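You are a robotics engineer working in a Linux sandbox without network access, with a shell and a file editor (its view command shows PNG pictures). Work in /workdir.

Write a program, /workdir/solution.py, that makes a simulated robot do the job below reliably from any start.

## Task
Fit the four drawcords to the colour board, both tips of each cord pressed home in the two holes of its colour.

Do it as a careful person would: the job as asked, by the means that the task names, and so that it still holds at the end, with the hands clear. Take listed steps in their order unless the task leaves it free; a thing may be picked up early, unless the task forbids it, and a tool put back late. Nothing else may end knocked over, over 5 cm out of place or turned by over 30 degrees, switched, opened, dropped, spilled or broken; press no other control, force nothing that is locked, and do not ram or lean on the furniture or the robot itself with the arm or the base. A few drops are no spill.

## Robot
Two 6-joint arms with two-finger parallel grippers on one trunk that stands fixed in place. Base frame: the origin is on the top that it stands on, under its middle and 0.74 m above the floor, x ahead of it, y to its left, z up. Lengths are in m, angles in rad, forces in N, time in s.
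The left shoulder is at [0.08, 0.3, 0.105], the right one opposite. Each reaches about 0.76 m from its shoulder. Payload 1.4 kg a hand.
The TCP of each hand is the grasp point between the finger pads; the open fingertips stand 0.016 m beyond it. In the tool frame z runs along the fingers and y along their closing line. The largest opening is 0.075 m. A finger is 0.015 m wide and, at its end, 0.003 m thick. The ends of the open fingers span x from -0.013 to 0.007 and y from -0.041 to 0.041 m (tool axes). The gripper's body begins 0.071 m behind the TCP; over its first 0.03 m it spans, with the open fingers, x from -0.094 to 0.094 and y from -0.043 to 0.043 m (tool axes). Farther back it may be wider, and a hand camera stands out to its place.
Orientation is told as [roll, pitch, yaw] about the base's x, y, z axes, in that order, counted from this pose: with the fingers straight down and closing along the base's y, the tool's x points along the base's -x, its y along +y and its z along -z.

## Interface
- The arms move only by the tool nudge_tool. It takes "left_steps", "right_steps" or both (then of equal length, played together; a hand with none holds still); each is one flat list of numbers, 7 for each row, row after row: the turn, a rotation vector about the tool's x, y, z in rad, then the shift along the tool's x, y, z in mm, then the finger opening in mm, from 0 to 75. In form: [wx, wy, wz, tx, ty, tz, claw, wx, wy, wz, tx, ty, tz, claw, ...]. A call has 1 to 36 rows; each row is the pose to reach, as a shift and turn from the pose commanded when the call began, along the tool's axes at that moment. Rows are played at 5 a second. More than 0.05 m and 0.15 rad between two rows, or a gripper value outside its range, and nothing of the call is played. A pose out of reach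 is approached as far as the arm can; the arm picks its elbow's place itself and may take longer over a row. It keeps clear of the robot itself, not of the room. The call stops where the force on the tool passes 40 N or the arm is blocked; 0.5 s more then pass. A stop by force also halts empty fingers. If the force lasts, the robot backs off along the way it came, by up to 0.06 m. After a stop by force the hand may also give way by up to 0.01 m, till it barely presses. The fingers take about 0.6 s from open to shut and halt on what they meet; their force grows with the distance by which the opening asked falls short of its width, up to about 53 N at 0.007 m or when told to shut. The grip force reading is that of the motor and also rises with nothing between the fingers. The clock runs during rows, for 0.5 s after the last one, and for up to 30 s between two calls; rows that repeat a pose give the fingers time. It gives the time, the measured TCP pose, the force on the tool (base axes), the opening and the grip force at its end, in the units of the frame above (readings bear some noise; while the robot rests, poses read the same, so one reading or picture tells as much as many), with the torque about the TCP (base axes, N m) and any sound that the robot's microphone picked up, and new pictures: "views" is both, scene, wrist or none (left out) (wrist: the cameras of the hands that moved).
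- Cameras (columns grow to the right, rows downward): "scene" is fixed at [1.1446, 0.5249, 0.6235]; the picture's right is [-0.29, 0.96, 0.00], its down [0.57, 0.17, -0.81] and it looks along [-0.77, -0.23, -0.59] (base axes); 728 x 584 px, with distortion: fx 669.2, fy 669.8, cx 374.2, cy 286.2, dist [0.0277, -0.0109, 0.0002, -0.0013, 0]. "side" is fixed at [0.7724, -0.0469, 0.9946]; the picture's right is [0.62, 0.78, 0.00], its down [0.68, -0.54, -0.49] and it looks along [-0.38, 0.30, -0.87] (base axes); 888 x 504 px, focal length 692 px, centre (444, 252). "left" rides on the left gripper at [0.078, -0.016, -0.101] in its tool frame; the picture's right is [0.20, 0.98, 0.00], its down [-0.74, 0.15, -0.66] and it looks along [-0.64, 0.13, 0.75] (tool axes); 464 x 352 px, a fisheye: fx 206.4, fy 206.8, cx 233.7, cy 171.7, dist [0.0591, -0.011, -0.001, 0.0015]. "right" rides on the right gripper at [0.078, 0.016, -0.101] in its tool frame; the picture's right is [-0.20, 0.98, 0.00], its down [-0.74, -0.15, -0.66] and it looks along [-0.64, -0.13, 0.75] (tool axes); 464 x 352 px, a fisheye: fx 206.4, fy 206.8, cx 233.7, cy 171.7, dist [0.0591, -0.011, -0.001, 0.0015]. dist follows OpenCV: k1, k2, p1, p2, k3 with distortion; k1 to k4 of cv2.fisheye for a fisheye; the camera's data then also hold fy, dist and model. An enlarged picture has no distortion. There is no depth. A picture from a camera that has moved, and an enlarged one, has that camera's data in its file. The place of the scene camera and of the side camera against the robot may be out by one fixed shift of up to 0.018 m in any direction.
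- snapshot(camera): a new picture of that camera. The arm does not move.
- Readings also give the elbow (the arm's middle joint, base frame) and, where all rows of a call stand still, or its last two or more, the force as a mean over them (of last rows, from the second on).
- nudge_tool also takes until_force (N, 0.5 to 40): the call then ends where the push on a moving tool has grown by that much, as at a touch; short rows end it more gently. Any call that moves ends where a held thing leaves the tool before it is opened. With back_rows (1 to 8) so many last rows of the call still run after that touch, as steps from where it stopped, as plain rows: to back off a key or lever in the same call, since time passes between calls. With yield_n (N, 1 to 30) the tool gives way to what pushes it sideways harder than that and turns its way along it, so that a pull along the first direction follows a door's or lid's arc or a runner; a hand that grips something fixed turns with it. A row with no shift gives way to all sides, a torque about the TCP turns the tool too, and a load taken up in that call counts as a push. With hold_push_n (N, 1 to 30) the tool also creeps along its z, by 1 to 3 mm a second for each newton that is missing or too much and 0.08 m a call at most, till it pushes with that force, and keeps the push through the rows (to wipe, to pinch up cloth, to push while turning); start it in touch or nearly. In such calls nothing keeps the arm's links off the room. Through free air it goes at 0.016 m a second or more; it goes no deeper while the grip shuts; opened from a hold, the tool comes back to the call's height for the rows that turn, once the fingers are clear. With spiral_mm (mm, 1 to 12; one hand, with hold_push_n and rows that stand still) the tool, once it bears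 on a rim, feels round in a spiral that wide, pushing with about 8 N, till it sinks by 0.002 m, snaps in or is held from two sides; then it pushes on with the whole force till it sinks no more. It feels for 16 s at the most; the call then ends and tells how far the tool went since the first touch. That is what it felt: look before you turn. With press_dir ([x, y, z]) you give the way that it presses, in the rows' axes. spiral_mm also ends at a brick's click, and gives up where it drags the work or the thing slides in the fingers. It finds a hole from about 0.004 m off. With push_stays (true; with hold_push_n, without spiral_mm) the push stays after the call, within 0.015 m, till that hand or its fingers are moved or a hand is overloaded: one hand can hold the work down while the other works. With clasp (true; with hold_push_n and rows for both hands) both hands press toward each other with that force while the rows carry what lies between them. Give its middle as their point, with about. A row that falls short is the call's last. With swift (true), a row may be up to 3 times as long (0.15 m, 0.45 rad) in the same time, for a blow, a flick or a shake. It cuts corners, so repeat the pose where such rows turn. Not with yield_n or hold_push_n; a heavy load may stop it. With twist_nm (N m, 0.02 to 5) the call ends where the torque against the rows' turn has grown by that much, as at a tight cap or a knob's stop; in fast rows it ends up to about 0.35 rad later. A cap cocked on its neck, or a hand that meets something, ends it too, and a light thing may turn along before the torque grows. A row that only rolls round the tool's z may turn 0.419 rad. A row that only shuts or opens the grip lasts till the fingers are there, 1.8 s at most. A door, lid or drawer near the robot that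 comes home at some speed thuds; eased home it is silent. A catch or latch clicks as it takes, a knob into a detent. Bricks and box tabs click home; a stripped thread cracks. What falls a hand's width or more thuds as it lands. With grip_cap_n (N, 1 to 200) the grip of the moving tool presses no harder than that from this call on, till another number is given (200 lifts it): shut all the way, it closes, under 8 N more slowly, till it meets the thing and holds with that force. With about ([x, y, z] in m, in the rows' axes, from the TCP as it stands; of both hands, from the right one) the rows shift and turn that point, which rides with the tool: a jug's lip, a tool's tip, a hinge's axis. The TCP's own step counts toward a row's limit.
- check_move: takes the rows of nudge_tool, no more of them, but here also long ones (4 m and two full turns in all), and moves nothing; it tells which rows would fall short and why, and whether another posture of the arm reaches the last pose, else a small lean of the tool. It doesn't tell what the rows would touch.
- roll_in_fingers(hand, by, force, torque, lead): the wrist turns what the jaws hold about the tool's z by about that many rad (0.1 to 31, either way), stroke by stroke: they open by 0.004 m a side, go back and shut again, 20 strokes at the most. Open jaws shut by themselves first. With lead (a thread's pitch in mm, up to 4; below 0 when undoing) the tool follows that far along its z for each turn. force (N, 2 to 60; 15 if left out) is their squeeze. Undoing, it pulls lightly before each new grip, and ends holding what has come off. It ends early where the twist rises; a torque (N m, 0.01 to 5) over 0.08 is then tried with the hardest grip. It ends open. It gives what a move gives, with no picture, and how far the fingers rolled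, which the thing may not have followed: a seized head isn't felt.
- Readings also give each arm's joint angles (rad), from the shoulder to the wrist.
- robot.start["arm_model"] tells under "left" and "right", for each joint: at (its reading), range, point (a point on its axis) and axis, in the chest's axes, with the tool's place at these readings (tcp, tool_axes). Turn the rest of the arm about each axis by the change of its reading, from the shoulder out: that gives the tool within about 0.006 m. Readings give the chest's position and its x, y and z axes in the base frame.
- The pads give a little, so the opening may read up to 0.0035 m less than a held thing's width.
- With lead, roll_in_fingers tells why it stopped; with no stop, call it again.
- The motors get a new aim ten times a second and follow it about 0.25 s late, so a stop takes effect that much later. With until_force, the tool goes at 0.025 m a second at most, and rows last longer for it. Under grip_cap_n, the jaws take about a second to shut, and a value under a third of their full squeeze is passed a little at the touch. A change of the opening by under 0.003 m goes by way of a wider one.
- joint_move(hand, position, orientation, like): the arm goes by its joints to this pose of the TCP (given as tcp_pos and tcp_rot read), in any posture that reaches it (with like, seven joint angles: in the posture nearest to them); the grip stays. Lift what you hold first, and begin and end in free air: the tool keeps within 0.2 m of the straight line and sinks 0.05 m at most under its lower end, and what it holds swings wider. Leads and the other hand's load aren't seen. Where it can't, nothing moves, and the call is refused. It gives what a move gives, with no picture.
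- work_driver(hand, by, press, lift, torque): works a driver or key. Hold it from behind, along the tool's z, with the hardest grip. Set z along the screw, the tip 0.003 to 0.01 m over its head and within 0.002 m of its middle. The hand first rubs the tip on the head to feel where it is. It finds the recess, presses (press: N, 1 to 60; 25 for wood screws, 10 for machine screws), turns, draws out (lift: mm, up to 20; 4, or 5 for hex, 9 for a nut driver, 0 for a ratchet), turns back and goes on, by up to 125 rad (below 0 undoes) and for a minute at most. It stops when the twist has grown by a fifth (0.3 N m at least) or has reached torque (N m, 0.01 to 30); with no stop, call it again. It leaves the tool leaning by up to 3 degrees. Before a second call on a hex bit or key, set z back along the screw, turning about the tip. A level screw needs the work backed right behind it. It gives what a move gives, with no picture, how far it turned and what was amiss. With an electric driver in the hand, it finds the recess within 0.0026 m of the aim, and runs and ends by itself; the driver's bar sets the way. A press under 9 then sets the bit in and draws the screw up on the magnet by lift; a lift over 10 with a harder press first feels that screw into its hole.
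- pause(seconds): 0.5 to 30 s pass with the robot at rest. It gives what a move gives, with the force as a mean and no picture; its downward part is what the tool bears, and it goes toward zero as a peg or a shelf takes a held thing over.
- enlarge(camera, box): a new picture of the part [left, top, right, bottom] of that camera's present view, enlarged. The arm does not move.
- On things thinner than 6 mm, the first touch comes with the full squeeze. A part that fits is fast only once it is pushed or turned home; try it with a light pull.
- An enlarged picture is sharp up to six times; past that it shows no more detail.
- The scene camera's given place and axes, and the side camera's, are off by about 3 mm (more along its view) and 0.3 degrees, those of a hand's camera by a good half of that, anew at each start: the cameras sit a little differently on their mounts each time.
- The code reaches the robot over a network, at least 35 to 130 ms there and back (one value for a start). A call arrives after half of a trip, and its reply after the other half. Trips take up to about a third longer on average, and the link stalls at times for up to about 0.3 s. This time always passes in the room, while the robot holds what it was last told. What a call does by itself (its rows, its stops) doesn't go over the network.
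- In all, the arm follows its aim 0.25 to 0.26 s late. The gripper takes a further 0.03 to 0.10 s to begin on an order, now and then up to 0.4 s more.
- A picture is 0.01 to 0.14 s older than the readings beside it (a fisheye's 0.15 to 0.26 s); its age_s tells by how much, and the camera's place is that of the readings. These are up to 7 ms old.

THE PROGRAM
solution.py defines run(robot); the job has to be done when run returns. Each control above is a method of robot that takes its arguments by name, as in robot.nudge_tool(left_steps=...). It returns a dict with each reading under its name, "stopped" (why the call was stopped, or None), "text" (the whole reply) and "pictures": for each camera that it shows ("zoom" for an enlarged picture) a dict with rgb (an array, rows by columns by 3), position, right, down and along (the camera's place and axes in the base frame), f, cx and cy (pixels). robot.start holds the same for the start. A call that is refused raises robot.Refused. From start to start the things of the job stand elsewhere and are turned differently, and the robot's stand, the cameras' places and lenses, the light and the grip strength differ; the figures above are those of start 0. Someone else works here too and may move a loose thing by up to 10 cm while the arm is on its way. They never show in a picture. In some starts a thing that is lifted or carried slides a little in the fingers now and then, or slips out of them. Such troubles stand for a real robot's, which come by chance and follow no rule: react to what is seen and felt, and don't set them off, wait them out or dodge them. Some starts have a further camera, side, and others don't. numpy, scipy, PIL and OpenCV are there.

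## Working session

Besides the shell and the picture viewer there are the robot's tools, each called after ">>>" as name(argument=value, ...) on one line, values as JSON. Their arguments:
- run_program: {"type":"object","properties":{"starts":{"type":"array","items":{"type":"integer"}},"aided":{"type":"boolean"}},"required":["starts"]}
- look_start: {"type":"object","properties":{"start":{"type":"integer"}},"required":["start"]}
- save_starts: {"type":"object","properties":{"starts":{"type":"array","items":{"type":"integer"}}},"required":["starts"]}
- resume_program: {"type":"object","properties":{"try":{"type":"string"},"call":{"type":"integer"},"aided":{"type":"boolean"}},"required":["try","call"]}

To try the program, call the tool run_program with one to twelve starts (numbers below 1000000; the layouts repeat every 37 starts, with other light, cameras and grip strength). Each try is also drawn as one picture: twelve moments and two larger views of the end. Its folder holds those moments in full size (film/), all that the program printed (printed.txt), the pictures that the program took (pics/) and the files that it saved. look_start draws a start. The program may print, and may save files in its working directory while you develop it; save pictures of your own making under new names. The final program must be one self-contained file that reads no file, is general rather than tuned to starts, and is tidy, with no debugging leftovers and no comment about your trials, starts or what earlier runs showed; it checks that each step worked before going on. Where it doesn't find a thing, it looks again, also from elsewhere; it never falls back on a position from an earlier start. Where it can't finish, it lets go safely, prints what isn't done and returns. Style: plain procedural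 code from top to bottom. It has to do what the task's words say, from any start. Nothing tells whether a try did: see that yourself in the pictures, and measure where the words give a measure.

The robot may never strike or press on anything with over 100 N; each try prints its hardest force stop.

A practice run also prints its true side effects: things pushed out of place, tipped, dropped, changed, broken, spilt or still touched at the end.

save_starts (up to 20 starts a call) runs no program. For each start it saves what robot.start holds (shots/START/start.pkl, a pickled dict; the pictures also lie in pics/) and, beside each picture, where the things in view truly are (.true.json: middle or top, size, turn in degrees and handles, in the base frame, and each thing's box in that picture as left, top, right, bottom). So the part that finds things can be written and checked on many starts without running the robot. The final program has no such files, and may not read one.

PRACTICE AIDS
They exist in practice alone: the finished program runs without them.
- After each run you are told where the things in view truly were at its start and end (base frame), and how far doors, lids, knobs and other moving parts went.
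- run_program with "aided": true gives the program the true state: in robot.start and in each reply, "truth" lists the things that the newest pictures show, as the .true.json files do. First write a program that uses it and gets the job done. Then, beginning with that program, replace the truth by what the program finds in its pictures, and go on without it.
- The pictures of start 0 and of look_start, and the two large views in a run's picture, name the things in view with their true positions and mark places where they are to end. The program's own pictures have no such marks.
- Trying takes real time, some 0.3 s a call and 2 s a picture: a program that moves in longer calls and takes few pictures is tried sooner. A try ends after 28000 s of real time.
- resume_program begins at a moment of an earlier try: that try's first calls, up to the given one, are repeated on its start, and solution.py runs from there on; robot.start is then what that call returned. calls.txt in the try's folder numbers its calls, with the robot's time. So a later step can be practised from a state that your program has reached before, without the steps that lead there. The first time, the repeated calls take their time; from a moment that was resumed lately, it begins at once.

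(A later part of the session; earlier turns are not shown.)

```bash
cd /workdir; ls; ls src dev; wc -l src/*.py; ls runs | tail -12
```

```text
dev
pics
runs
shots
solution.py
src
src_022
src_023
src_024
src_025
src_031
src_old
start0
viz
dev:
a1.py
a2.py
a3.py
base.py
build.sh
e1.py
e10.py
e11.py
e12.py
e13.py
e14.py
e2.py
e3.py
e4.py
e5.py
e6.py
e7.py
e8.py
e9.py
edit1.py
edit10.py
edit11.py
edit2.py
edit3.py
edit4.py
edit5.py
edit6.py
edit7.py
edit8.py
edit9.py
ev.sh
ld.py
log.py
montage.py
mot0.py
plan.py
r2.py
r3.py
r4.py
r5.py
r6.py
reach.py
res.py
rod.py
shapes.pkl
sub.py
t1.py
t10.py
t11.py
t12.py
t13.py
t14.py
t15.py
t16.py
t17.py
t18.py
t2.py
t3.py
t4.py
t5.py
t6.py
t7.py
t8.py
t9.py
tools.py
tr.sh
trace_cords.py
vis0.py

src:
p1_head.py
p2_arm.py
p3_cam.py
p4_board.py
p5_move.py
p6_tips.py
p7_start.py
p8_task.py
  109 src/p1_head.py
   94 src/p2_arm.py
   87 src/p3_cam.py
  158 src/p4_board.py
  230 src/p5_move.py
  151 src/p6_tips.py
   48 src/p7_start.py
  971 src/p8_task.py
 1848 total
026_start134
027_start134
028_start134
029_start134
030_start134
031_start150
031_start159
031_start165
031_start167
031_start175
031_start179
031_start183
```

```bash
cd /workdir; cat src/p1_head.py src/p2_arm.py src/p3_cam.py src/p4_board.py
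```

```text
"""Fit four drawcords to the colour board with the left arm.

Places are given in the board's frame: origin on the table under the board's middle, x along the
row of colours, z up. Lengths are in m, angles in rad unless a name says otherwise.
"""
from functools import lru_cache
from types import SimpleNamespace

import cv2
import numpy as np
from scipy.ndimage import map_coordinates, maximum_filter
from scipy.optimize import least_squares
from scipy.spatial import ConvexHull, cKDTree
from scipy.spatial.transform import Rotation

UP = np.array([0., 0., 1.])
DEG = np.pi / 180

# The board: holes 2k and 2k + 1 belong to colour k.
COLOURS = ['green', 'red', 'blue', 'orange']
BOARD_HALF = np.array([.104, .079])
BOARD_TOP = .022
HOLES = np.array([[x, y, BOARD_TOP] for x in (-.075, -.025, .025, .075) for y in (-.045, .045)])
RING = .013

# A cord's tip, measured from its middle along its axis toward the pin.
PIN_END = .016
SHOULDER = .007
PROFILE = np.array([[SHOULDER, .0061], [-.008, .0063], [-.013, .0053], [-.016, .0036]])
BODY_MIDDLE = -.004
TIP_RADIUS, CORD_RADIUS = .006, .002
CORD_LENGTH = .265
# A seated tip that is seen to stand higher than this is not yet home.
PROUD = .0015
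# How far from its seated tip a cord's other tip is laid to wait, and the height from which a held cord hangs free.
LANE, HANGING = .21, .23

# The chart of the table, and the height taken for anything else that stands on it.
MAP_HALF, MAP_STEP, TALL = .6, .003, .13

# The arm: how far each joint trails its command (rad), and its stiffness (N m/rad).
JOINTS = [0, 1, 3, 4, 5, 6]
LAG = np.array([.0045, .012, .010, .012, .009, .010])
STIFFNESS = np.array([80., 80., 80., 20., 10., 10.])
# Left unused at each end of a joint's range, to stay over the table and out of the stretched postures.
RANGE_INSET = np.array([[1.85, -1.85], [.95, -.02], [.56, -.5], [.02, -.02], [.25, -.25], [.02, -.02]])

# A finger's outline in tool x and z, with its thickness there.
FINGER = np.array([[10, -55, 24], [9, -25, 13], [8, -8, 6], [7, 5, 4], [7, 16, 3], [-5, 16, 3], [-13, 8, 4], [-26, -4, 7],
                   [-40, -17, 10], [-60, -32, 14], [-75, -41, 16], [-88, -48, 18]]) / 1000
# The box round the hand in which distances to it are tabled.
HAND_BOX, HAND_STEP = np.array([[-.14, -.1, -.27], [.14, .1, .05]]), .003
PAD = np.array([.001, 0, .010])
# Finger openings: round a lying tip, round anything else, and on a cord, which a full squeeze would crush.
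OPEN, WIDE, PINCH = .024, .032, .002
# How far the hand gives when the pin is pressed lightly on the board.
GIVE = .0015

S = SimpleNamespace()


# ---------------------------------------------------------------- geometry

def unit(v):
    return v / np.maximum(np.linalg.norm(v, axis=-1, keepdims=True), 1e-12)


def apply(R, v):
    return (R @ np.asarray(v)[..., None])[..., 0]


def rotation(vector):
    return Rotation.from_rotvec(vector).as_matrix()


def rotvec(R):
    return Rotation.from_matrix(R).as_rotvec()


def turn(axis, angle):
    K = np.cross(np.eye(3), axis)
    angle = np.asarray(angle)[..., None, None]
    return np.eye(3) + np.sin(angle) * K + (1 - np.cos(angle)) * (K @ K)


def heading(azimuth):
    return np.stack([np.cos(azimuth), np.sin(azimuth), np.zeros_like(azimuth)], -1)


def leaning(azimuth, lean):
    """Tool axes with the fingers leaning toward an azimuth: camera below if lean > 0, else on top."""
    return turn(UP, azimuth + np.pi * (np.asarray(lean) < 0)) @ turn([0, 1, 0], -np.asarray(lean)) @ np.diag([-1., 1, -1])


def laying(azimuth, slant):
    """Tool axes that lay a tip, held at this slant, flat with its pin toward an azimuth."""
    return turn(UP, azimuth + np.pi * (slant < 0)) @ turn([0, 1, 0], slant - np.copysign(np.pi / 2, slant)) @ np.diag([-1., 1, -1])


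def bow(start, corner, end):
    """Places along a curve that sets out toward a corner and comes in from it."""
    t = np.linspace(0, 1, 11)[1:, None]
    return (1 - t) ** 2 * start + 2 * t * (1 - t) * corner + t ** 2 * end


def combinations(*values):
    return [g.ravel() for g in np.meshgrid(*values, indexing='ij')]


# ---------------------------------------------------------------- the arm's model

def chain(q):
    """TCP, tool axes, joint axes and joint places in the base frame."""
    R, shift, axes, points = np.eye(3), np.zeros(3), [], []
    for i in range(6):
        axes.append(R @ S.axis[i])
        points.append(R @ S.point[i] + shift)
        Q = turn(S.axis[i], q[..., i] - S.at[i])
        shift = shift + apply(R, S.point[i] - Q @ S.point[i])
        R = R @ Q
    return R @ S.tcp + shift, R @ S.tool, axes, points


def jacobian(q, place):
    _, _, axes, points = chain(q)
    return np.vstack([np.cross(axes, place - np.array(points)).T, np.array(axes).T])


def load_arm(start):
    """Take the arm's model, restated at the posture where its axes lie along the base's."""
    model = start['arm_model']['left']
    chest = np.array(start['chest position'])
    S.at = np.array(model['at'])[JOINTS]
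    S.range = np.array(model['range'])[JOINTS] + RANGE_INSET
    S.axis, S.point = unit(np.array(model['axis'])[JOINTS]), np.array(model['point'])[JOINTS] + chest
    S.tcp = np.array(model['tcp']) + chest
    S.tool = Rotation.from_matrix(np.array(model['tool_axes']).T).as_matrix()
    square = np.array([0, S.at[1], S.at[2], S.at[3] + np.arcsin(S.axis[4, 2]), np.pi / 2, 0])
    S.tcp, S.tool, S.axis, S.point = map(np.array, chain(square))
    S.at = square
    S.q = np.array(start['left_joint angles'])[JOINTS]
    S.command, S.slack, S.reply = S.q.copy(), 0., start
    picture = start['pictures']['left']
    tool = Rotation.from_euler('xyz', start['left_tcp_rot']).as_matrix() @ np.diag([-1., 1, -1])
    S.mount = (picture['position'] - np.array(start['left_tcp_pos'])) @ tool, tool.T @ camera_axes(picture)


def errors(x=None):
    """The calibration, by name."""
    x = S.calibration if x is None else x
    return SimpleNamespace(offset=x[:6], origin=S.board[:3] + x[6:9], axes=rotation(x[9:12]) @ turn(UP, S.board[3]),
                           camera_shift=x[12:15], camera_turn=x[15:18], backlash=x[18] * np.eye(6)[0])


def tool_pose(q, slack=0., x=None):
    """The true TCP and tool axes at these motor angles."""
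    e = errors(x)
    p, R, _, _ = chain(q + e.offset + np.asarray(slack)[..., None] * e.backlash)
    return (p - e.origin) @ e.axes, e.axes.T @ R


def camera_pose(q, slack=0., x=None):
    e = errors(x)
    p, R = tool_pose(q, slack, x)
    return p + R @ (S.mount[0] + e.camera_shift), R @ rotation(e.camera_turn) @ S.mount[1]


def hand():
    return tool_pose(S.q, S.slack)


def motor_angles(p, R):
    """Motor angles for true tool poses; a place out of reach leaves the elbow past its range."""
    e = errors()
    M = e.axes @ R @ S.tool.T
    wrist = np.array([S.point[5, 0], S.point[0, 1], S.point[4, 2]])
    W = p @ e.axes.T + e.origin + M @ (wrist - S.tcp) - S.point[0]
    swing = np.arctan2(W[..., 1], W[..., 0])
    M = turn(UP, -swing) @ M
    pitch = np.arctan2(M[..., 0, 2], M[..., 2, 2])
    yaw = -np.arcsin(np.clip(M[..., 1, 2], -1, 1))
    roll = np.arctan2(M[..., 1, 0], M[..., 1, 1])
    foot, upper, fore, last = np.diff([*S.point[:4], wrist], axis=0) @ [1, 0, 1j]
    goal = np.hypot(W[..., 0], W[..., 1]) + 1j * W[..., 2] - foot - last * np.exp(-1j * pitch)
    cosine = (abs(goal) ** 2 - abs(upper) ** 2 - abs(fore) ** 2) / (2 * abs(upper * fore))
    elbow = np.angle(fore / upper) + np.arccos(np.clip(cosine, -1, 1))
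    shoulder = np.angle((upper + fore * np.exp(-1j * elbow)) / goal)
    q = np.stack([-swing, shoulder, elbow - np.maximum(cosine - 1, 0), pitch - shoulder - elbow, yaw, roll], -1)
    return q + S.at - e.offset


def spare(q):
    """The least angle that any joint has left before the end of its useful range."""
    return np.minimum(q - S.range[:, 0], S.range[:, 1] - q).min(-1)


def outward(place):
    """The azimuth in which a place lies from the arm's foot."""
    e = errors()
    d = place - (S.point[0] - e.origin) @ e.axes
    return np.arctan2(d[..., 1], d[..., 0])


# ---------------------------------------------------------------- cameras

def camera_axes(picture):
    return Rotation.from_matrix(np.stack([picture['right'], picture['down'], picture['along']], 1)).as_matrix()


def project(view, P):
    """Pixels (column, row) of places."""
    X = (P - view['position']) @ view['axes']
    if view.get('model') == 'fisheye':
        r = np.maximum(np.hypot(X[..., 0], X[..., 1]), 1e-9)
        t = np.arctan2(r, X[..., 2])
        scale = t * np.polyval([*view['dist'][::-1], 1], t * t) / r
        x, y = X[..., 0] * scale, X[..., 1] * scale
    else:
        depth = np.maximum(X[..., 2], 1e-3)
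        x, y = np.clip(X[..., 0] / depth, -1.5, 1.5), np.clip(X[..., 1] / depth, -1.5, 1.5)
        if 'dist' in view:
            k1, k2, p1, p2, k3 = view['dist']
            r2 = x * x + y * y
            g = np.polyval([k3, k2, k1, 1], r2)
            x, y = x * g + 2 * p1 * x * y + p2 * (r2 + 2 * x * x), y * g + p1 * (r2 + 2 * y * y) + 2 * p2 * x * y
    return np.stack([view['cx'] + view['f'] * x, view['cy'] + view.get('fy', view['f']) * y], -1)


def rays(view, pixels):
    xy = (pixels - [view['cx'], view['cy']]) / [view['f'], view.get('fy', view['f'])]
    if view.get('model') == 'fisheye':
        t = bent = np.linalg.norm(xy, axis=1)
        for _ in range(12):
            t = bent / np.polyval([*view['dist'][::-1], 1], t * t)
        return np.c_[unit(xy) * np.sin(t)[:, None], np.cos(t)] @ view['axes'].T
    if 'dist' in view:
        xy = cv2.undistortPoints(xy[:, None], np.eye(3), np.array(view['dist'], float))[:, 0]
    return unit(np.c_[xy, np.ones(len(xy))]) @ view['axes'].T


def sample(image, pixels, order=1):
    return map_coordinates(image, [pixels[..., 1], pixels[..., 0]], order=order)


def make_view(picture, position, axes, balance=None):
    """A picture with its camera's true pose, and each pixel labelled 1 to 4 by colour or marked as pale."""
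    rgb = picture['rgb'].astype(np.float32)
    if balance is None:
        high, low = rgb.max(2), rgb.min(2)
        plain = (high < 250) & (high - low <= .35 * high)
        white = np.median(rgb[plain & (high >= np.percentile(high[plain], 65))], 0)
        balance = (np.array([1.04, 1, .93]) / white).astype(np.float32)
    h, s, v = cv2.split(cv2.cvtColor(rgb * balance, cv2.COLOR_RGB2HSV))
    label = np.zeros(h.shape, np.uint8)
    label[(h > 85) & (h < 170) & (s > .25) & (v > .1)] = 1
    label[((h > 335) | (h < 10)) & (s > .4) & (v > .15)] = 2
    label[(h > 195) & (h < 255) & (s > .3) & (v > .12)] = 3
    label[(h >= 10) & (h < 42) & (s > np.interp(h, [22, 29], [.43, .6])) & (v > .25)] = 4
    label[(label == 4) & maximum_filter(label == 2, 5)] = 0
    pale = (s < np.where((h > 25) & (h < 80), .33, .2)) & (v > .5)
    return dict(picture, position=position, axes=axes, balance=balance, label=label, pale=pale)


def enlarged(view, place, radius):
    """An enlarged view of what lies within a radius of a place, or None if it is out of the picture."""
    rows, columns = view['label'].shape
    u = project(view, place)
    half = np.clip(view['f'] * radius / np.linalg.norm(place - view['position']), columns / 12, rows / 2 - 1)
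    if not (0 < u[0] < columns and 0 < u[1] < rows):
        return None
    u = np.clip(u, half, [columns - half, rows - half])
    box = [int(u[0] - half), int(u[1] - half), int(u[0] + half), int(u[1] + half)]
    zoom = S.robot.enlarge(camera=view['camera'], box=box)['pictures']['zoom']
    axes = view['axes'] @ camera_axes(view).T @ camera_axes(zoom)
    doubt = view.get('doubt', 0) + .005 * max(np.linalg.norm(place) - .1, 0) * (2 if view['camera'] == 'left' else .6)
    zoom = make_view(dict(zoom, camera=view['camera'], doubt=doubt), view['position'], axes, view['balance'])
    return zoom if view['camera'] == 'left' else without_arm(zoom)


def without_arm(view):
    """A view in which the arm's white links do not pass for bare ground."""
    e = errors()
    joints = (np.array(chain(S.q + e.offset)[3][:4]) - e.origin) @ e.axes
    hidden = np.zeros(view['pale'].shape, np.uint8)
    for place in np.linspace(joints[:-1], joints[1:], 12).reshape(-1, 3):
        radius = .055 * view['f'] / np.linalg.norm(place - view['position'])
        cv2.circle(hidden, project(view, place).astype(int).tolist(), int(radius), 1, -1)
    return dict(view, pale=view['pale'] & (hidden == 0))


# ---------------------------------------------------------------- the board and the calibration

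def ring_scores(view, places, step):
    """For each colour, how like a ring of the board the surroundings of each place on a grid are."""
    label = sample(view['label'], project(view, places), 0)
    n = int(.02 / step)
    r = np.hypot(*np.mgrid[-n:n + 1, -n:n + 1]) * step
    inner, outer = r < RING - .001, (r > RING + .002) & (r < .0205)
    kernel = (inner / inner.sum() - outer / outer.sum()).astype(np.float32)
    return [cv2.filter2D((label == k + 1).astype(np.float32), -1, kernel) for k in range(4)]


def search_board(picture):
    """The board's place and turn in the base frame by one picture's own camera data, and a score up to 8."""
    step = .004
    X, Y = np.meshgrid(np.arange(0, .9, step), np.arange(-.3, .9, step), indexing='ij')
    view = make_view(picture, picture['position'], camera_axes(picture))
    scores = ring_scores(view, np.stack([X, Y, X * 0 + BOARD_TOP], -1), step)
    scores = [cv2.GaussianBlur(maximum_filter(s, 3), (3, 3), 0) for s in scores]
    best = 0, None
    for yaw in np.arange(0, 360, 3) * DEG:
        shifts = np.rint(HOLES @ turn(UP, yaw).T / step).astype(int)
        total = sum(np.roll(scores[k // 2], -shifts[k, :2], (0, 1)) for k in range(8))
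        i = total.argmax()
        if total.flat[i] > best[0]:
            best = total.flat[i], np.array([X.flat[i], Y.flat[i], 0, yaw])
    return best


def ring_edges(view, reach):
    """Pixels where a ring's rim meets the white of the board, and the hole of each."""
    radii = RING + np.linspace(-reach, reach, 25)
    spokes = heading(np.arange(40) * np.pi / 20)[:, None] * radii[:, None]
    u = project(view, HOLES[:, None, None] + spokes)
    label, pale = sample(view['label'], u, 0), sample(view['pale'], u, 0)
    white = sample(view['rgb'].min(2).astype(np.float32), u)
    pixels, holes = [], []
    for k, j in zip(*np.nonzero(pale[..., -1])):
        inside = np.nonzero(label[k, j] == k // 2 + 1)[0]
        if len(inside) < 3 or inside[-1] > 20:
            continue
        w = white[k, j]
        low, high = np.median(w[inside]), w[inside[-1]:].max()
        i = inside[0] + np.argmax(w[inside[0]:] > (low + high) / 2)
        if high > 1.6 * low and w[-1] > .8 * high and i > 0 and w[i] > w[i - 1]:
            share = ((low + high) / 2 - w[i - 1]) / (w[i] - w[i - 1])
            pixels.append(u[k, j, i - 1] * (1 - share) + u[k, j, i] * share)
            holes.append(k)
    return np.array(pixels), np.array(holes, int)


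def fit_to_board(view, shift, angle):
    """The camera's pose that puts the rings where the view shows them, or None.

    shift and angle tell how far the view's own pose may be out.
    """
    def moved(x):
        return dict(view, position=view['position'] + x[:3], axes=rotation(x[3:6]) @ view['axes'])

    def misses(x, directions, holes):
        position, directions = view['position'] + x[:3], directions @ rotation(x[3:6]).T
        distance = (BOARD_TOP - position[2]) / directions[:, 2]
        return position + directions * distance[:, None] - HOLES[holes], distance

    def prior(x):
        return np.r_[x[:3] / shift, x[3:6] / angle, x[6] / .5]

    def rim_misses(x):
        miss, distance = misses(x, directions, holes)
        return np.r_[((np.linalg.norm(miss, axis=1) - RING) * view['f'] / distance - x[6]) / .3, prior(x)]

    x = np.zeros(7)
    if shift > .005:
        X, Y = np.meshgrid(*[np.arange(-.14, .14, .002)] * 2)
        places = np.stack([X, Y, X * 0 + BOARD_TOP], -1)
        scores = ring_scores(view, places, .002)
        near = [scores[k // 2] * (np.linalg.norm(places - HOLES[k], axis=2) < .04) for k in range(8)]
        holes = [k for k in range(8) if near[k].max() > .5]
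        if len(holes) < 3:
            return None
        directions = unit(places.reshape(-1, 3)[[near[k].argmax() for k in holes]] - view['position'])
        x = least_squares(lambda x: np.r_[misses(x, directions, holes)[0].ravel() / .0015, prior(x)],
                          x, loss='soft_l1', x_scale=.01).x
    for reach in (.006, .004):
        pixels, holes = ring_edges(moved(x), reach)
        if len(holes) < 30:
            return None
        directions = rays(view, pixels)
        fit = least_squares(rim_misses, x, loss='cauchy', x_scale=.01)
        x = fit.x
    good = abs(rim_misses(x)[:-7]) < 2.5
    if (np.bincount(holes[good], minlength=8) > 10).sum() < 3 or good.mean() < .6:
        return None
    return dict(moved(x), covariance=np.linalg.inv(fit.jac.T @ fit.jac)[:6, :6])


def calibrate():
    """Fit the joints' offsets, the board's pose and the camera's mount to all sights of the board.

    Gives how far each sight is from that fit, in standard deviations.
    """
    spread = np.r_[.01, .02, .02, [.06] * 3, [.03] * 3, .003, .003, .05, [.002] * 3, [.004] * 3, .004]
    q, slack, positions, axes, weights = map(np.array, zip(*S.sights))

    def misfit(x):
        p, R = camera_pose(q, slack, x)
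        miss = np.c_[p - positions, rotvec(R @ axes.transpose(0, 2, 1))]
        return np.r_[x / spread, apply(weights, miss).ravel()]

    fit = least_squares(misfit, S.calibration, x_scale=.01, loss='soft_l1', f_scale=2)
    S.calibration = fit.x
    return np.linalg.norm(fit.fun[len(spread):].reshape(-1, 6), axis=1)


def hand_view(rough=False):
    """A view from the hand's camera. Where it shows the board, it refines the calibration and S.error.

    S.error is how far the TCP truly lies from where the calibration puts it in this posture.
    """
    if (abs(S.command - S.q) > 2.5 * LAG).any():
        play([], rest=3)
    picture = dict(S.robot.snapshot(camera='left')['pictures']['left'], camera='left')
    view = make_view(picture, *camera_pose(S.q, S.slack))
    fitted = fit_to_board(view, *((.02, .1) if rough else (.004, .02)))
    S.error = np.zeros(3)
    if fitted is None:
        return dict(view, doubt=.002)
    covariance = fitted['covariance']
    if all(abs(sight[0] - S.q).max() > .05 for sight in S.sights):
        weight = np.linalg.cholesky(np.linalg.inv(.3 * covariance + np.diag([.0004] * 3 + [.002] * 3) ** 2)).T
        S.sights.append((S.q, S.slack, fitted['position'], fitted['axes'], weight))
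        calibrate()
    position, axes = camera_pose(S.q, S.slack)
    model = np.diag([.001] * 3 + [.003] * 3) ** 2
    x = model @ np.linalg.solve(model + covariance, np.r_[fitted['position'] - position, rotvec(fitted['axes'] @ axes.T)])
    S.error = x[:3] + np.cross(x[3:], hand()[0] - position)
    return dict(view, position=position + x[:3], axes=rotation(x[3:]) @ axes, doubt=.0005)


def fixed_views():
    """New views from the fixed cameras; each is placed by the board as soon as it shows enough of it."""
    for camera in ('scene', 'side'):
        if camera not in S.robot.start['pictures']:
            continue
        picture = dict(S.robot.snapshot(camera=camera)['pictures'][camera], camera=camera, doubt=.0005)
        if camera in S.fixed:
            S.fixed[camera] = make_view(picture, S.fixed[camera]['position'], S.fixed[camera]['axes'])
            continue
        axes = turn(UP, S.board[3])
        view = make_view(picture, (picture['position'] - S.board[:3]) @ axes, axes.T @ camera_axes(picture))
        view = fit_to_board(view, .03, .03)
        zoom = view and enlarged(view, UP * BOARD_TOP, .11)
        fitted = zoom and fit_to_board(zoom, .005, .005)
        if fitted and np.trace(fitted['covariance'][3:, 3:]) < .003 ** 2:
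            S.fixed[camera] = dict(view, position=fitted['position'], axes=fitted['axes'] @ zoom['axes'].T @ view['axes'])
    return list(S.fixed.values())
```

```bash
cd /workdir; cat src/p5_move.py src/p6_tips.py src/p7_start.py
```

```text
# ---------------------------------------------------------------- the table and what stands on it

def table_grid():
    X, Y = np.meshgrid(*[np.arange(-MAP_HALF, MAP_HALF, MAP_STEP)] * 2, indexing='ij')
    return np.stack([X, Y, X * 0], -1)


def cell(chart, places):
    i = np.clip(np.rint((places[..., :2] + MAP_HALF) / MAP_STEP).astype(int), 0, len(chart) - 1)
    return chart[i[..., 0], i[..., 1]]


def distance_to(mask):
    return cv2.distanceTransform((~mask).astype(np.uint8), cv2.DIST_L2, 5) * MAP_STEP


def surface(places):
    return BOARD_TOP * (abs(places[..., :2]) < BOARD_HALF).all(-1)


def chart_table(views):
    """Chart the heights to keep above: whatever is not seen to be bare table counts as tall."""
    places = table_grid()
    board = (abs(places[..., :2]) < BOARD_HALF + .003).all(-1)
    around = (abs(places[..., :2]) < BOARD_HALF + .1).all(-1) & ~board
    bare = brown = dark = 0
    for view in views:
        u = project(view, places)
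        rgb = np.stack([sample(cv2.blur(view['rgb'][..., i], (2, 2)), u, 0) for i in range(3)], -1) + 1.
        known = around & sample(view['pale'], u, 0)
        if known.sum() > 500:
            ratio = np.log(rgb / np.median(rgb[known], 0))
            shade, plain = ratio.mean(2), sample(view['label'], u, 0) == 0
            bare = bare + ((abs(shade) < .3) & (np.ptp(ratio, axis=2) < .12))
            brown = brown + ((shade > -.9) & (ratio[..., 0] - ratio[..., 2] > .25) & plain)
            dark = dark + ((shade < -.7) & plain & (view['camera'] != 'left'))
    free = (bare >= 2) & (bare > brown) | board
    solid = (distance_to(distance_to(free) > .022) <= .022) | (distance_to(distance_to(free | (dark < 2)) > .008) <= .008)
    solid = distance_to(distance_to(solid) > .04) > .04
    S.open_table = distance_to(solid) - distance_to(~solid)
    S.heights = np.where(S.open_table < .012, TALL, BOARD_TOP * board)


def hand_parts(opening):
    """Points on each finger, the gripper's body, the wrist, the camera and its bracket, in tool axes."""
    fingers = [np.array([[x, side * (opening / 2 + share * thick), z] for x, z, thick in FINGER for share in (0, 1)]) for side in (-1, 1)]
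    body = np.stack(combinations([-.094, -.06, -.025, .008], [-.04, 0, .04], [-.066, -.101]), 1)
    rim = heading(np.arange(8) * np.pi / 4)
    wrist = np.concatenate([rim * radius + [-.044, 0, z] for radius, z in ((.035, -.11), (.04, -.15), (.055, -.18), (.055, -.22))])
    cube = np.stack(combinations([-.0125, .0125], [-.0125, .0125], [-.019, .004]), 1) @ S.mount[1].T + S.mount[0]
    bracket = np.concatenate([np.linspace([.01, 0, -.14], cube.mean(0), 3) + corner for corner in .005 * np.r_[np.eye(3), -np.eye(3)]])
    return [*fingers, body, wrist, cube, bracket]


@lru_cache
def hand_distances(opening):
    """A table of the distance to the hand, negative inside it."""
    grid = np.stack(np.meshgrid(*[np.arange(*ends, HAND_STEP) for ends in HAND_BOX.T], indexing='ij'), -1)
    table = np.full(grid.shape[:3], .03)
    for part in hand_parts(opening):
        faces = np.unique(ConvexHull(part).equations.round(5), axis=0)
        near = ((grid > part.min(0) - .03) & (grid < part.max(0) + .03)).all(-1)
        boxed = np.linalg.norm(grid[near] - np.clip(grid[near], part.min(0), part.max(0)), axis=1)
        table[near] = np.minimum(table[near], np.maximum((grid[near] @ faces[:, :3].T + faces[:, 3]).max(1), np.where(boxed, boxed, -1)))
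    return table


def guess_shape(colour):
    """Until a cord that was let go on the board is traced, take it to fill all the arches that it may form."""
    t = np.linspace(0, np.pi, 15)[:, None]
    start = HOLES[2 * colour + 1] + UP * .02
    ends = [[0, -.09, 0]] if 2 * colour in S.seated else [[-.03, .06, 0], [.02, .08, 0], [.07, .06, 0], [.05, 0, 0]]
    S.shapes[colour] = np.concatenate([start + np.multiply(end, .5 - np.cos(t) / 2) + [lean, 0, .46 * CORD_LENGTH] * np.sin(t)
                                       for end in ends for lean in (-.02, .02)])


def clearances(p, R, opening, but=None, hanging=0.):
    """For tool poses: the gap to everything rigid (the fingertips may touch), and that to the cords on the board, up to 3 cm."""
    local = np.concatenate(hand_parts(opening))
    points = p[:, None] + local @ R.transpose(0, 2, 1)
    gaps = points[..., 2] - cell(S.heights, points)
    rigid = np.where(local[:, 2] > .007, gaps + .02 * (gaps > -.002), gaps).min(1)
    table = hand_distances(opening)

    def gap_to(places):
        i = np.rint(((places - p[:, None]) @ R - HAND_BOX[0]) / HAND_STEP).astype(int)
        return table[tuple(np.moveaxis(np.clip(i, 0, np.array(table.shape) - 1), -1, 0))].min(1)

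    for k in S.seated:
        rigid = np.minimum(rigid, gap_to(HOLES[k] + UP * np.array([[.004], [.011], [.018]])) - TIP_RADIUS)
    cords = np.concatenate([np.full((1, 3), 9.)] + [points for colour, points in S.shapes.items() if colour != but])
    soft = gap_to(cords)
    if hanging:
        below = p[:, None] - UP * np.linspace(0, hanging, 8)[:, None] + R[:, None, :, 0] * [.06, .06, 0]
        soft = np.minimum(soft, cKDTree(cords).query(below)[0].min(1) - .01)
    return rigid, soft


# ---------------------------------------------------------------- moving

def note(reply):
    S.reply, S.q = reply, np.array(reply['left_joint angles'])[JOINTS]
    S.slack = np.tanh((S.command[0] - S.q[0]) / .003)
    heard = ' '.join(line for line in reply['text'].split('\n') if line.startswith('heard'))
    S.snapped = S.snapped or 'snap' in heard or 'click' in heard
    S.popped = S.popped or 'pop' in heard


def play(waypoints, pace=1., rest=2):
    """Command the motors through these angles and rest there. Tells whether the arm went all the way."""
    path, last = [], S.command
    for q in waypoints:
        p, R, _, _ = chain(np.linspace(last, q, 9))
        rows = max(8 * np.linalg.norm(np.diff(p, axis=0), axis=1).max() / .04,
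                   8 * np.linalg.norm(rotvec(R[1:] @ R[:-1].transpose(0, 2, 1)), axis=1).max() / .135,
                   abs(q - last).max() / .15)
        path += list(np.linspace(last, q, int(rows / pace) + 2)[1:])
        last = q
    path += [last] * rest
    for i in range(0, len(path), 36):
        part = np.array(path[i:i + 36])
        p0, R0, _, _ = chain(S.command)
        p, R, _, _ = chain(part)
        rows = np.c_[rotvec(R0.T @ R), (p - p0) @ R0 * 1000, np.full(len(part), S.opening * 1000)]
        S.command = part[-1]
        note(S.robot.nudge_tool(left_steps=rows.ravel().tolist()))
        if S.opening == PINCH and 'left the tool' in (S.reply['stopped'] or '') and S.reply['left_opening'] > PINCH + .0007:
            # A lightly pinched cord can read as lost while it still keeps the fingers apart.
            S.command, reached = S.q, i + np.linalg.norm(part - S.q, axis=1).argmin()
            return reached + 1 == len(path) or play(path[reached + 1:], rest=0)
        if S.reply['stopped'] or 'out of reach' in S.reply['text']:
            S.command, S.adrift = S.q, True
            return False
    return True


def go(waypoints, pace=1., rest=2):
    """Bring the motors through these angles, leading each by as much as it trails in that direction."""
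    commands, last, command = [], S.q, S.command
    for q in waypoints:
        S.step = q - last
        command = np.where(abs(S.step) > .0012, q + np.where(S.step > 0, S.lag[0], S.lag[1]), command + S.step)
        commands.append(command)
        last = q
    arrived = play(commands, pace, rest)
    if S.adrift and hand()[0][2] > .05:
        resync()
    return arrived


def straight(p, R, pace=.5, rest=2):
    p0, R0 = hand()
    t = np.linspace(0, 1, int(np.linalg.norm(p - p0) / .02) + 2)[1:, None]
    return go(reaching(p0 + (p - p0) * t, rotation(rotvec(R @ R0.T) * t) @ R0), pace, rest)


def glide(places, goal, pace=.5):
    """Take the TCP through places while the wrist's joints turn evenly to their angles in a goal."""
    q = np.linspace(S.q, goal, len(places) + 1)[1:]
    for _ in range(20):
        q[:, :3] = (q[:, :3] + motor_angles(places, tool_pose(q)[1])[:, :3]) / 2
    return go(within_range(q), pace, 0)


def creep(p, R):
    """Move slowly through free air, and learn from it how far the joints trail here. Gives what is left of the way."""
    sure = not S.adrift
    if straight(p, R, .4) and sure:
        moved = np.array([S.step > .004, S.step < -.004])
        surprise = ((np.clip(S.command - S.q, -2.5 * LAG, 2.5 * LAG) - S.lag) * moved).sum(0)
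        S.lag += surprise * np.where(moved, .7, .35)
    return p - hand()[0]


def within_range(q):
    return np.clip(q, *S.range.T)


def reaching(p, R):
    """Motor angles for tool poses; where one is out of reach, the fingers are tipped out or in as far as it takes."""
    tips = np.array([0, *np.outer(np.arange(3, 76, 3), [1, -1]).ravel()]) * DEG
    axes = heading(outward(p) + np.pi / 2)[..., None, :] * tips[:, None]
    q = motor_angles(p[..., None, :], rotation(axes.reshape(-1, 3)).reshape(*axes.shape, 3) @ R[..., None, :, :])
    misfit = abs(q - within_range(q))[..., 1:4].sum(-1)
    return within_range(np.take_along_axis(q, misfit.argmin(-1)[..., None, None], -2)[..., 0, :])


def resync():
    """After a stop the commanded pose is unknown; a move by joints to where the arm stands sets it anew."""
    p, R, _, _ = chain(S.q)
    try:
        reply = S.robot.joint_move(hand='left', position=p.tolist(), like=S.reply['left_joint angles'],
                                   orientation=Rotation.from_matrix(R @ np.diag([-1., 1, -1])).as_euler('xyz').tolist())
    except S.robot.Refused:
        return
    S.command, S.adrift = S.q, bool(reply['stopped'])
    note(reply)


def travel(goal, hanging=0., but=None, pace=1.):
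    """Go to these motor angles by the lowest way that clears everything, with a cord hanging below if any."""
    (a, b), R = tool_pose(np.array([S.q, goal]))
    routes = [np.linspace(a, b, 4)[1:3]]
    routes += [np.array([[a[0] - back, y, a[2]], [b[0] - back, y, b[2]]]) for y in (a[1], b[1], -.16, .16) for back in (0, .05)]
    routes += [np.array([[x, a[1], a[2]], [x, b[1], b[2]]]) for x in (-.15, -.07, .21)]
    options = []
    for level in (0, .1, .14, .18, .22, .26, .3):
        ends = reaching(np.maximum([a, b], [-9, -9, level]), R)
        direct = np.linspace(*ends, 4)[1:3]
        detours = [reaching(np.maximum(corners, [-9, -9, level]), tool_pose(direct)[1]) for corners in routes]
        for bends in [direct] + (detours if level else []):
            vias = [S.q, ends[0], *bends, ends[1], goal]
            path = np.concatenate([np.linspace(*leg, n)[1:] for *leg, n in zip(vias, vias[1:], (5, 9, 9, 9, 5))])[:-1]
            places, axes = tool_pose(path)
            rigid, soft = clearances(places, axes, S.opening, but, hanging)
            steps = np.linalg.norm(np.diff(places[:, :2], axis=0), axis=1)
            dragging = np.maximum(hanging - places[1:, 2], 0) * steps
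            cost = 10 * np.maximum(.02 - rigid, 0).sum() + 3 * np.maximum(.025 - soft, 0).sum() + 30 * dragging.sum()
            options.append((cost + .1 * level + .1 * steps.sum() + .02 * (bends is not direct), vias))
    vias = min(options, key=lambda option: option[0])[1]
    kept = [q for last, q in zip(vias, vias[1:-1]) if min(abs(q - last).max(), abs(q - goal).max()) > .02]
    return go(kept + [goal], pace, 3)


def set_fingers(opening):
    S.opening = opening
    play([], rest=4)
    return S.reply['left_opening']


# ---------------------------------------------------------------- finding tips

def outlines():
    """A tip's outline, shrunk and grown a little, for each whole degree between its axis and the sight line."""
    slant = np.arange(91)[:, None, None] * DEG
    normal = np.arange(72)[:, None] * 5 * DEG
    along = (PROFILE[:, 0] - BODY_MIDDLE) * np.sin(slant) * np.cos(normal)
    support = (along + PROFILE[:, 1] * np.hypot(np.cos(slant) * np.cos(normal), np.sin(normal))).max(2)
    around = np.arange(-14, 15) * np.interp(slant, [20 * DEG, 40 * DEG], [360 / 29, 11]) * DEG
    facing = np.maximum(np.cos(normal - around), 1e-6)
    radii = [((support[..., None] + offset) / facing).min(1) for offset in (-.0009, .0009)]
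    return [r[..., None] * heading(around[:, 0])[..., :2] for r in radii]


INSIDE, OUTSIDE = outlines()


def colour_mask(view, colour, printed=0.):
    """Where the view shows this colour. The marks printed on the board count only so much, seated tips not at all."""
    a, b = HOLES[2 * colour], HOLES[2 * colour + 1]
    rim = heading(np.arange(24) * 15 * DEG) * (RING + .001)
    bar = np.array([.0022, 0, 0])
    shapes = [(shape, printed) for shape in (a + rim, b + rim, np.array([a + bar, b + bar, b - bar, a - bar]))]
    shapes += [(np.r_[HOLES[k] + rim / 2, HOLES[k] + rim * .45 + UP * .023], 0) for k in S.seated if k // 2 == colour]
    weight = np.ones(view['label'].shape, np.float32)
    for shape, value in shapes:
        cv2.fillPoly(weight, [cv2.convexHull(np.rint(project(view, shape) * 8).astype(np.int32))], value, shift=3)
    return weight * (view['label'] == colour + 1)


def blurred(view, image, place, width):
    sigma = max(.4, width * view['f'] / np.linalg.norm(place - view['position']))
    return cv2.GaussianBlur(image.astype(np.float32), (0, 0), sigma)


def behind_board(view, places):
    """Whether the board's top hides places that lie beside it."""
    sight = view['position'] - places
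    rise = (BOARD_TOP + .001 - places[..., 2:]) / sight[..., 2:]
    return (rise[..., 0] > 0) & (surface(places) == 0) & (surface(places + rise * sight) > 0)


def silhouette(view, images, centres, axes):
    """For poses of a tip: the share of its outline with its colour inside, with its colour outside, and with bare ground inside."""
    middle = centres + BODY_MIDDLE * axes
    sight = unit(middle - view['position'])
    across = unit(np.cross(sight, axes))
    plane = np.stack([np.cross(across, sight), across], 1)
    slant = np.rint(np.arccos(np.minimum(abs((sight * axes).sum(1)), 1)) / DEG).astype(int)
    stub = centres[:, None] + axes[:, None] * np.array([[-.0185], [-.02], [-.022]])
    inside = np.concatenate([middle[:, None] + INSIDE[slant] @ plane, stub], 1)
    right, bare = (sample(image, project(view, inside)) for image in images[::2])
    spill = sample(images[1], project(view, middle[:, None] + OUTSIDE[slant] @ plane))
    return np.array([right.mean(1), spill.mean(1), (bare * ~behind_board(view, inside)).mean(1)])


def ground_gap(centres, axes):
    """How far tips in these poses are above the table or the board; a pin may be in a hole."""
    flat = np.sqrt(np.maximum(1 - axes[..., 2] ** 2, 0))
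    gaps = [centres[..., 2] + along * axes[..., 2] - radius * flat - surface(centres + along * axes)
            for along, radius in ((PIN_END - .001, .002), (SHOULDER, .006), (-.008, .006), (-.016, .0036))]
    pins = centres + (PIN_END - .004) * axes
    in_hole = np.linalg.norm(pins[..., None, :2] - HOLES[:, :2], axis=-1).min(-1) < .003
    gaps[0] = np.where(in_hole, np.maximum(gaps[0], 0), gaps[0])
    return np.min(gaps, 0)


def resting(centres, axes):
    """A cost for tips that float or sink in, and for any whose pin points farther up than its taper allows."""
    gap = ground_gap(centres, axes)
    return .1 * np.log1p((gap / np.where(gap < 0, .001, .004)) ** 2) + .5 * np.maximum(axes[:, 2] - .3, 0)


def lying_flat(centres, axes):
    return resting(centres, axes) + .02 * np.log1p((axes[:, 2] / np.where(axes[:, 2] > 0, .25, .15)) ** 2)


def near_to(centre, axis, shift=.003, angle=.15):
    """A cost for tips that are far from a given pose."""
    return lambda centres, axes: .03 * (np.log1p((((centres - centre) / shift) ** 2).sum(1)) + (((axes - axis) / angle) ** 2).sum(1))


def fit_tip(views, colour, centre, axis, prior):
    """The pose of a tip near a place that suits the views best, by a shrinking random search.

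    Each view may be out by about its 'doubt'; that shift is searched for as well.
    """
    random = np.random.default_rng(0)
    images = [[blurred(view, mask, centre, .0006) for mask in (colour_mask(view, colour, .4), colour_mask(view, colour), view['pale'])]
              for view in views]
    shifts, weights = np.zeros((len(views), 3)), np.array([-.3, 1, 1])
    axes = unit(random.normal(size=(600, 3)))
    if axis is None:
        axes[::2] = unit(axes[::2] * [1, 1, 0])
        centres = centre - BODY_MIDDLE * axes
    else:
        centres = centre + .002 * random.normal(size=(600, 3)) + axis * random.uniform(-.012, .012, (600, 1))
        axes = unit(axis + .15 * random.random((600, 1)) * axes)
    for step in np.geomspace(1.5, .05, 20):
        shares = np.array([silhouette(view, masks, centres + shift, axes) for view, masks, shift in zip(views, images, shifts)])
        cost = weights @ shares.sum(0) + prior(centres, axes)
        best = np.argsort(cost)[:12]
        right, spill, bare = shares[..., best[0]].T
        tip = SimpleNamespace(colour=colour, radius=TIP_RADIUS, centre=centres[best[0]], axis=axes[best[0]], cost=cost[best[0]],
                              proof=right - spill - bare, bare=bare, views=views, shifts=shifts)
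        for i, view in enumerate(views if step < .8 and len(views) > 1 else []):
            tries = shifts[i] + np.linspace(0, .7 * view['doubt'], 40)[:, None] * random.normal(size=(40, 3))
            misfit = weights @ silhouette(view, images[i], tip.centre + tries, np.tile(tip.axis, (40, 1)))
            shifts[i] = tries[np.argmin(misfit + .03 * ((tries / view['doubt']) ** 2).sum(1))]
        middles, axes = (centres + BODY_MIDDLE * axes)[best], axes[best]
        parent = random.integers(len(best), size=240)
        size = step * random.uniform(.2, 1, (240, 1))
        flip = np.where(random.random((240, 1)) < .2 * (axis is None), -1, 1)
        axes = np.r_[axes, unit(flip * axes[parent] + .25 * size * random.normal(size=(240, 3)))]
        centres = np.r_[middles, middles[parent] + .002 * size * random.normal(size=(240, 3))] - BODY_MIDDLE * axes
    return tip


def convincing(tip):
    return tip.proof.max() > .48 and tip.bare.max() < .35


def seen_in_depth(tip):
    """Whether two views show the tip from directions far enough apart to fix its pose."""
    sights = np.array([unit(view['position'] - tip.centre) for view, proof in zip(tip.views, tip.proof) if proof > .33])
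    return len(sights) > 1 and (sights @ sights.T).min() < np.cos(25 * DEG)


def find_tips(views, colour, places, prior):
    """Loose tips of a colour whose bodies lie at or near some of these places, the clearest first."""
    for k in S.seated:
        places = places[np.linalg.norm(places - HOLES[k] - UP * .012, axis=1) > .013]
    if not views or not len(places):
        return []
    middle, score, tips = np.median(places, 0), 0, []
    for view in views:
        solid = blurred(view, colour_mask(view, colour, .3) - .3 * view['pale'], middle, .003)
        score = score + sample(solid - .6 * blurred(view, colour_mask(view, colour), middle, .011), project(view, places))
    places, score = places[score > .25], score[score > .25]
    for _ in range(6):
        if not len(score):
            break
        place = places[score.argmax()]
        tip = fit_tip(views, colour, place, None, prior)
        if convincing(tip) and all(np.linalg.norm(tip.centre - t.centre) > .011 for t in tips):
            tips.append(tip)
        keep = np.linalg.norm(places - place, axis=1) > .016
        places, score = places[keep], score[keep]
    return sorted(tips, key=lambda t: t.cost)


# ---------------------------------------------------------------- getting to know the place

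def find_board():
    """Search the fixed cameras' pictures for the board; lift and swing the arm aside if it is hidden."""
    for swing in (0, .7, -.7):
        if swing:
            play([within_range(np.array([swing, -.1, 1.6, 1., np.pi / 2, 0]))])
        cameras = [c for c in ('scene', 'side', 'left') if c in S.robot.start['pictures']]
        for camera in cameras:
            score, S.board = search_board(S.robot.snapshot(camera=camera)['pictures'][camera])
            if score > 4.5:
                return True
    return False


def survey():
    """Look at the board from all round, which calibrates the arm, and chart the table from those views."""
    p, R = hand()
    go([reaching(p + UP * .06, turn(R[:, 1], -.3) @ R)], rest=0)
    sights = []
    for ahead, aside, height, azimuth, lean in ((-.03, 0, .17, 0, 15), (-.08, -.13, .17, -45, 15), (-.03, 0, .14, 65, -50),
                                                (.06, 0, .14, 65, -35), (.05, .05, .14, 5, 20), (.03, .1, .16, -50, -50),
                                                (-.03, .01, .14, -75, -50), (.05, -.05, .13, -45, 25), (-.1, 0, .2, 0, 35)):
        out = outward(np.zeros(3))
        pose = turn(UP, out) @ [ahead, aside, height], leaning(out + azimuth * DEG, lean * DEG)
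        go([reaching(*pose)], rest=4)
        sights.append((hand_view(rough=True), S.q, S.slack))
        if len(sights) == 2:
            views = fixed_views()
    while len(S.sights) > 5 and calibrate().max() > 7:
        del S.sights[calibrate().argmax()]
    D_say('survey', len(S.sights), calibrate().round(1), mm(S.calibration))  #D
    for view, q, slack in sights:
        position, axes = camera_pose(q, slack)
        views.append(dict(view, position=position, axes=axes))
    chart_table(views + fixed_views())
    return len(S.sights) >= 5


def begin(robot):
    S.robot, S.opening, S.adrift, S.snapped, S.popped = robot, OPEN, False, False, False
    S.calibration, S.sights, S.fixed, S.seated, S.proud = np.zeros(19), [], {}, set(), {}
    S.lag, S.error = np.array([LAG, -LAG]), np.zeros(3)
    S.lying, S.shapes = [np.zeros((0, 3))] * 4, {}
    S.failed, S.cleared, S.pressed, S.leant = [], [], [], []
    load_arm(robot.start)
```

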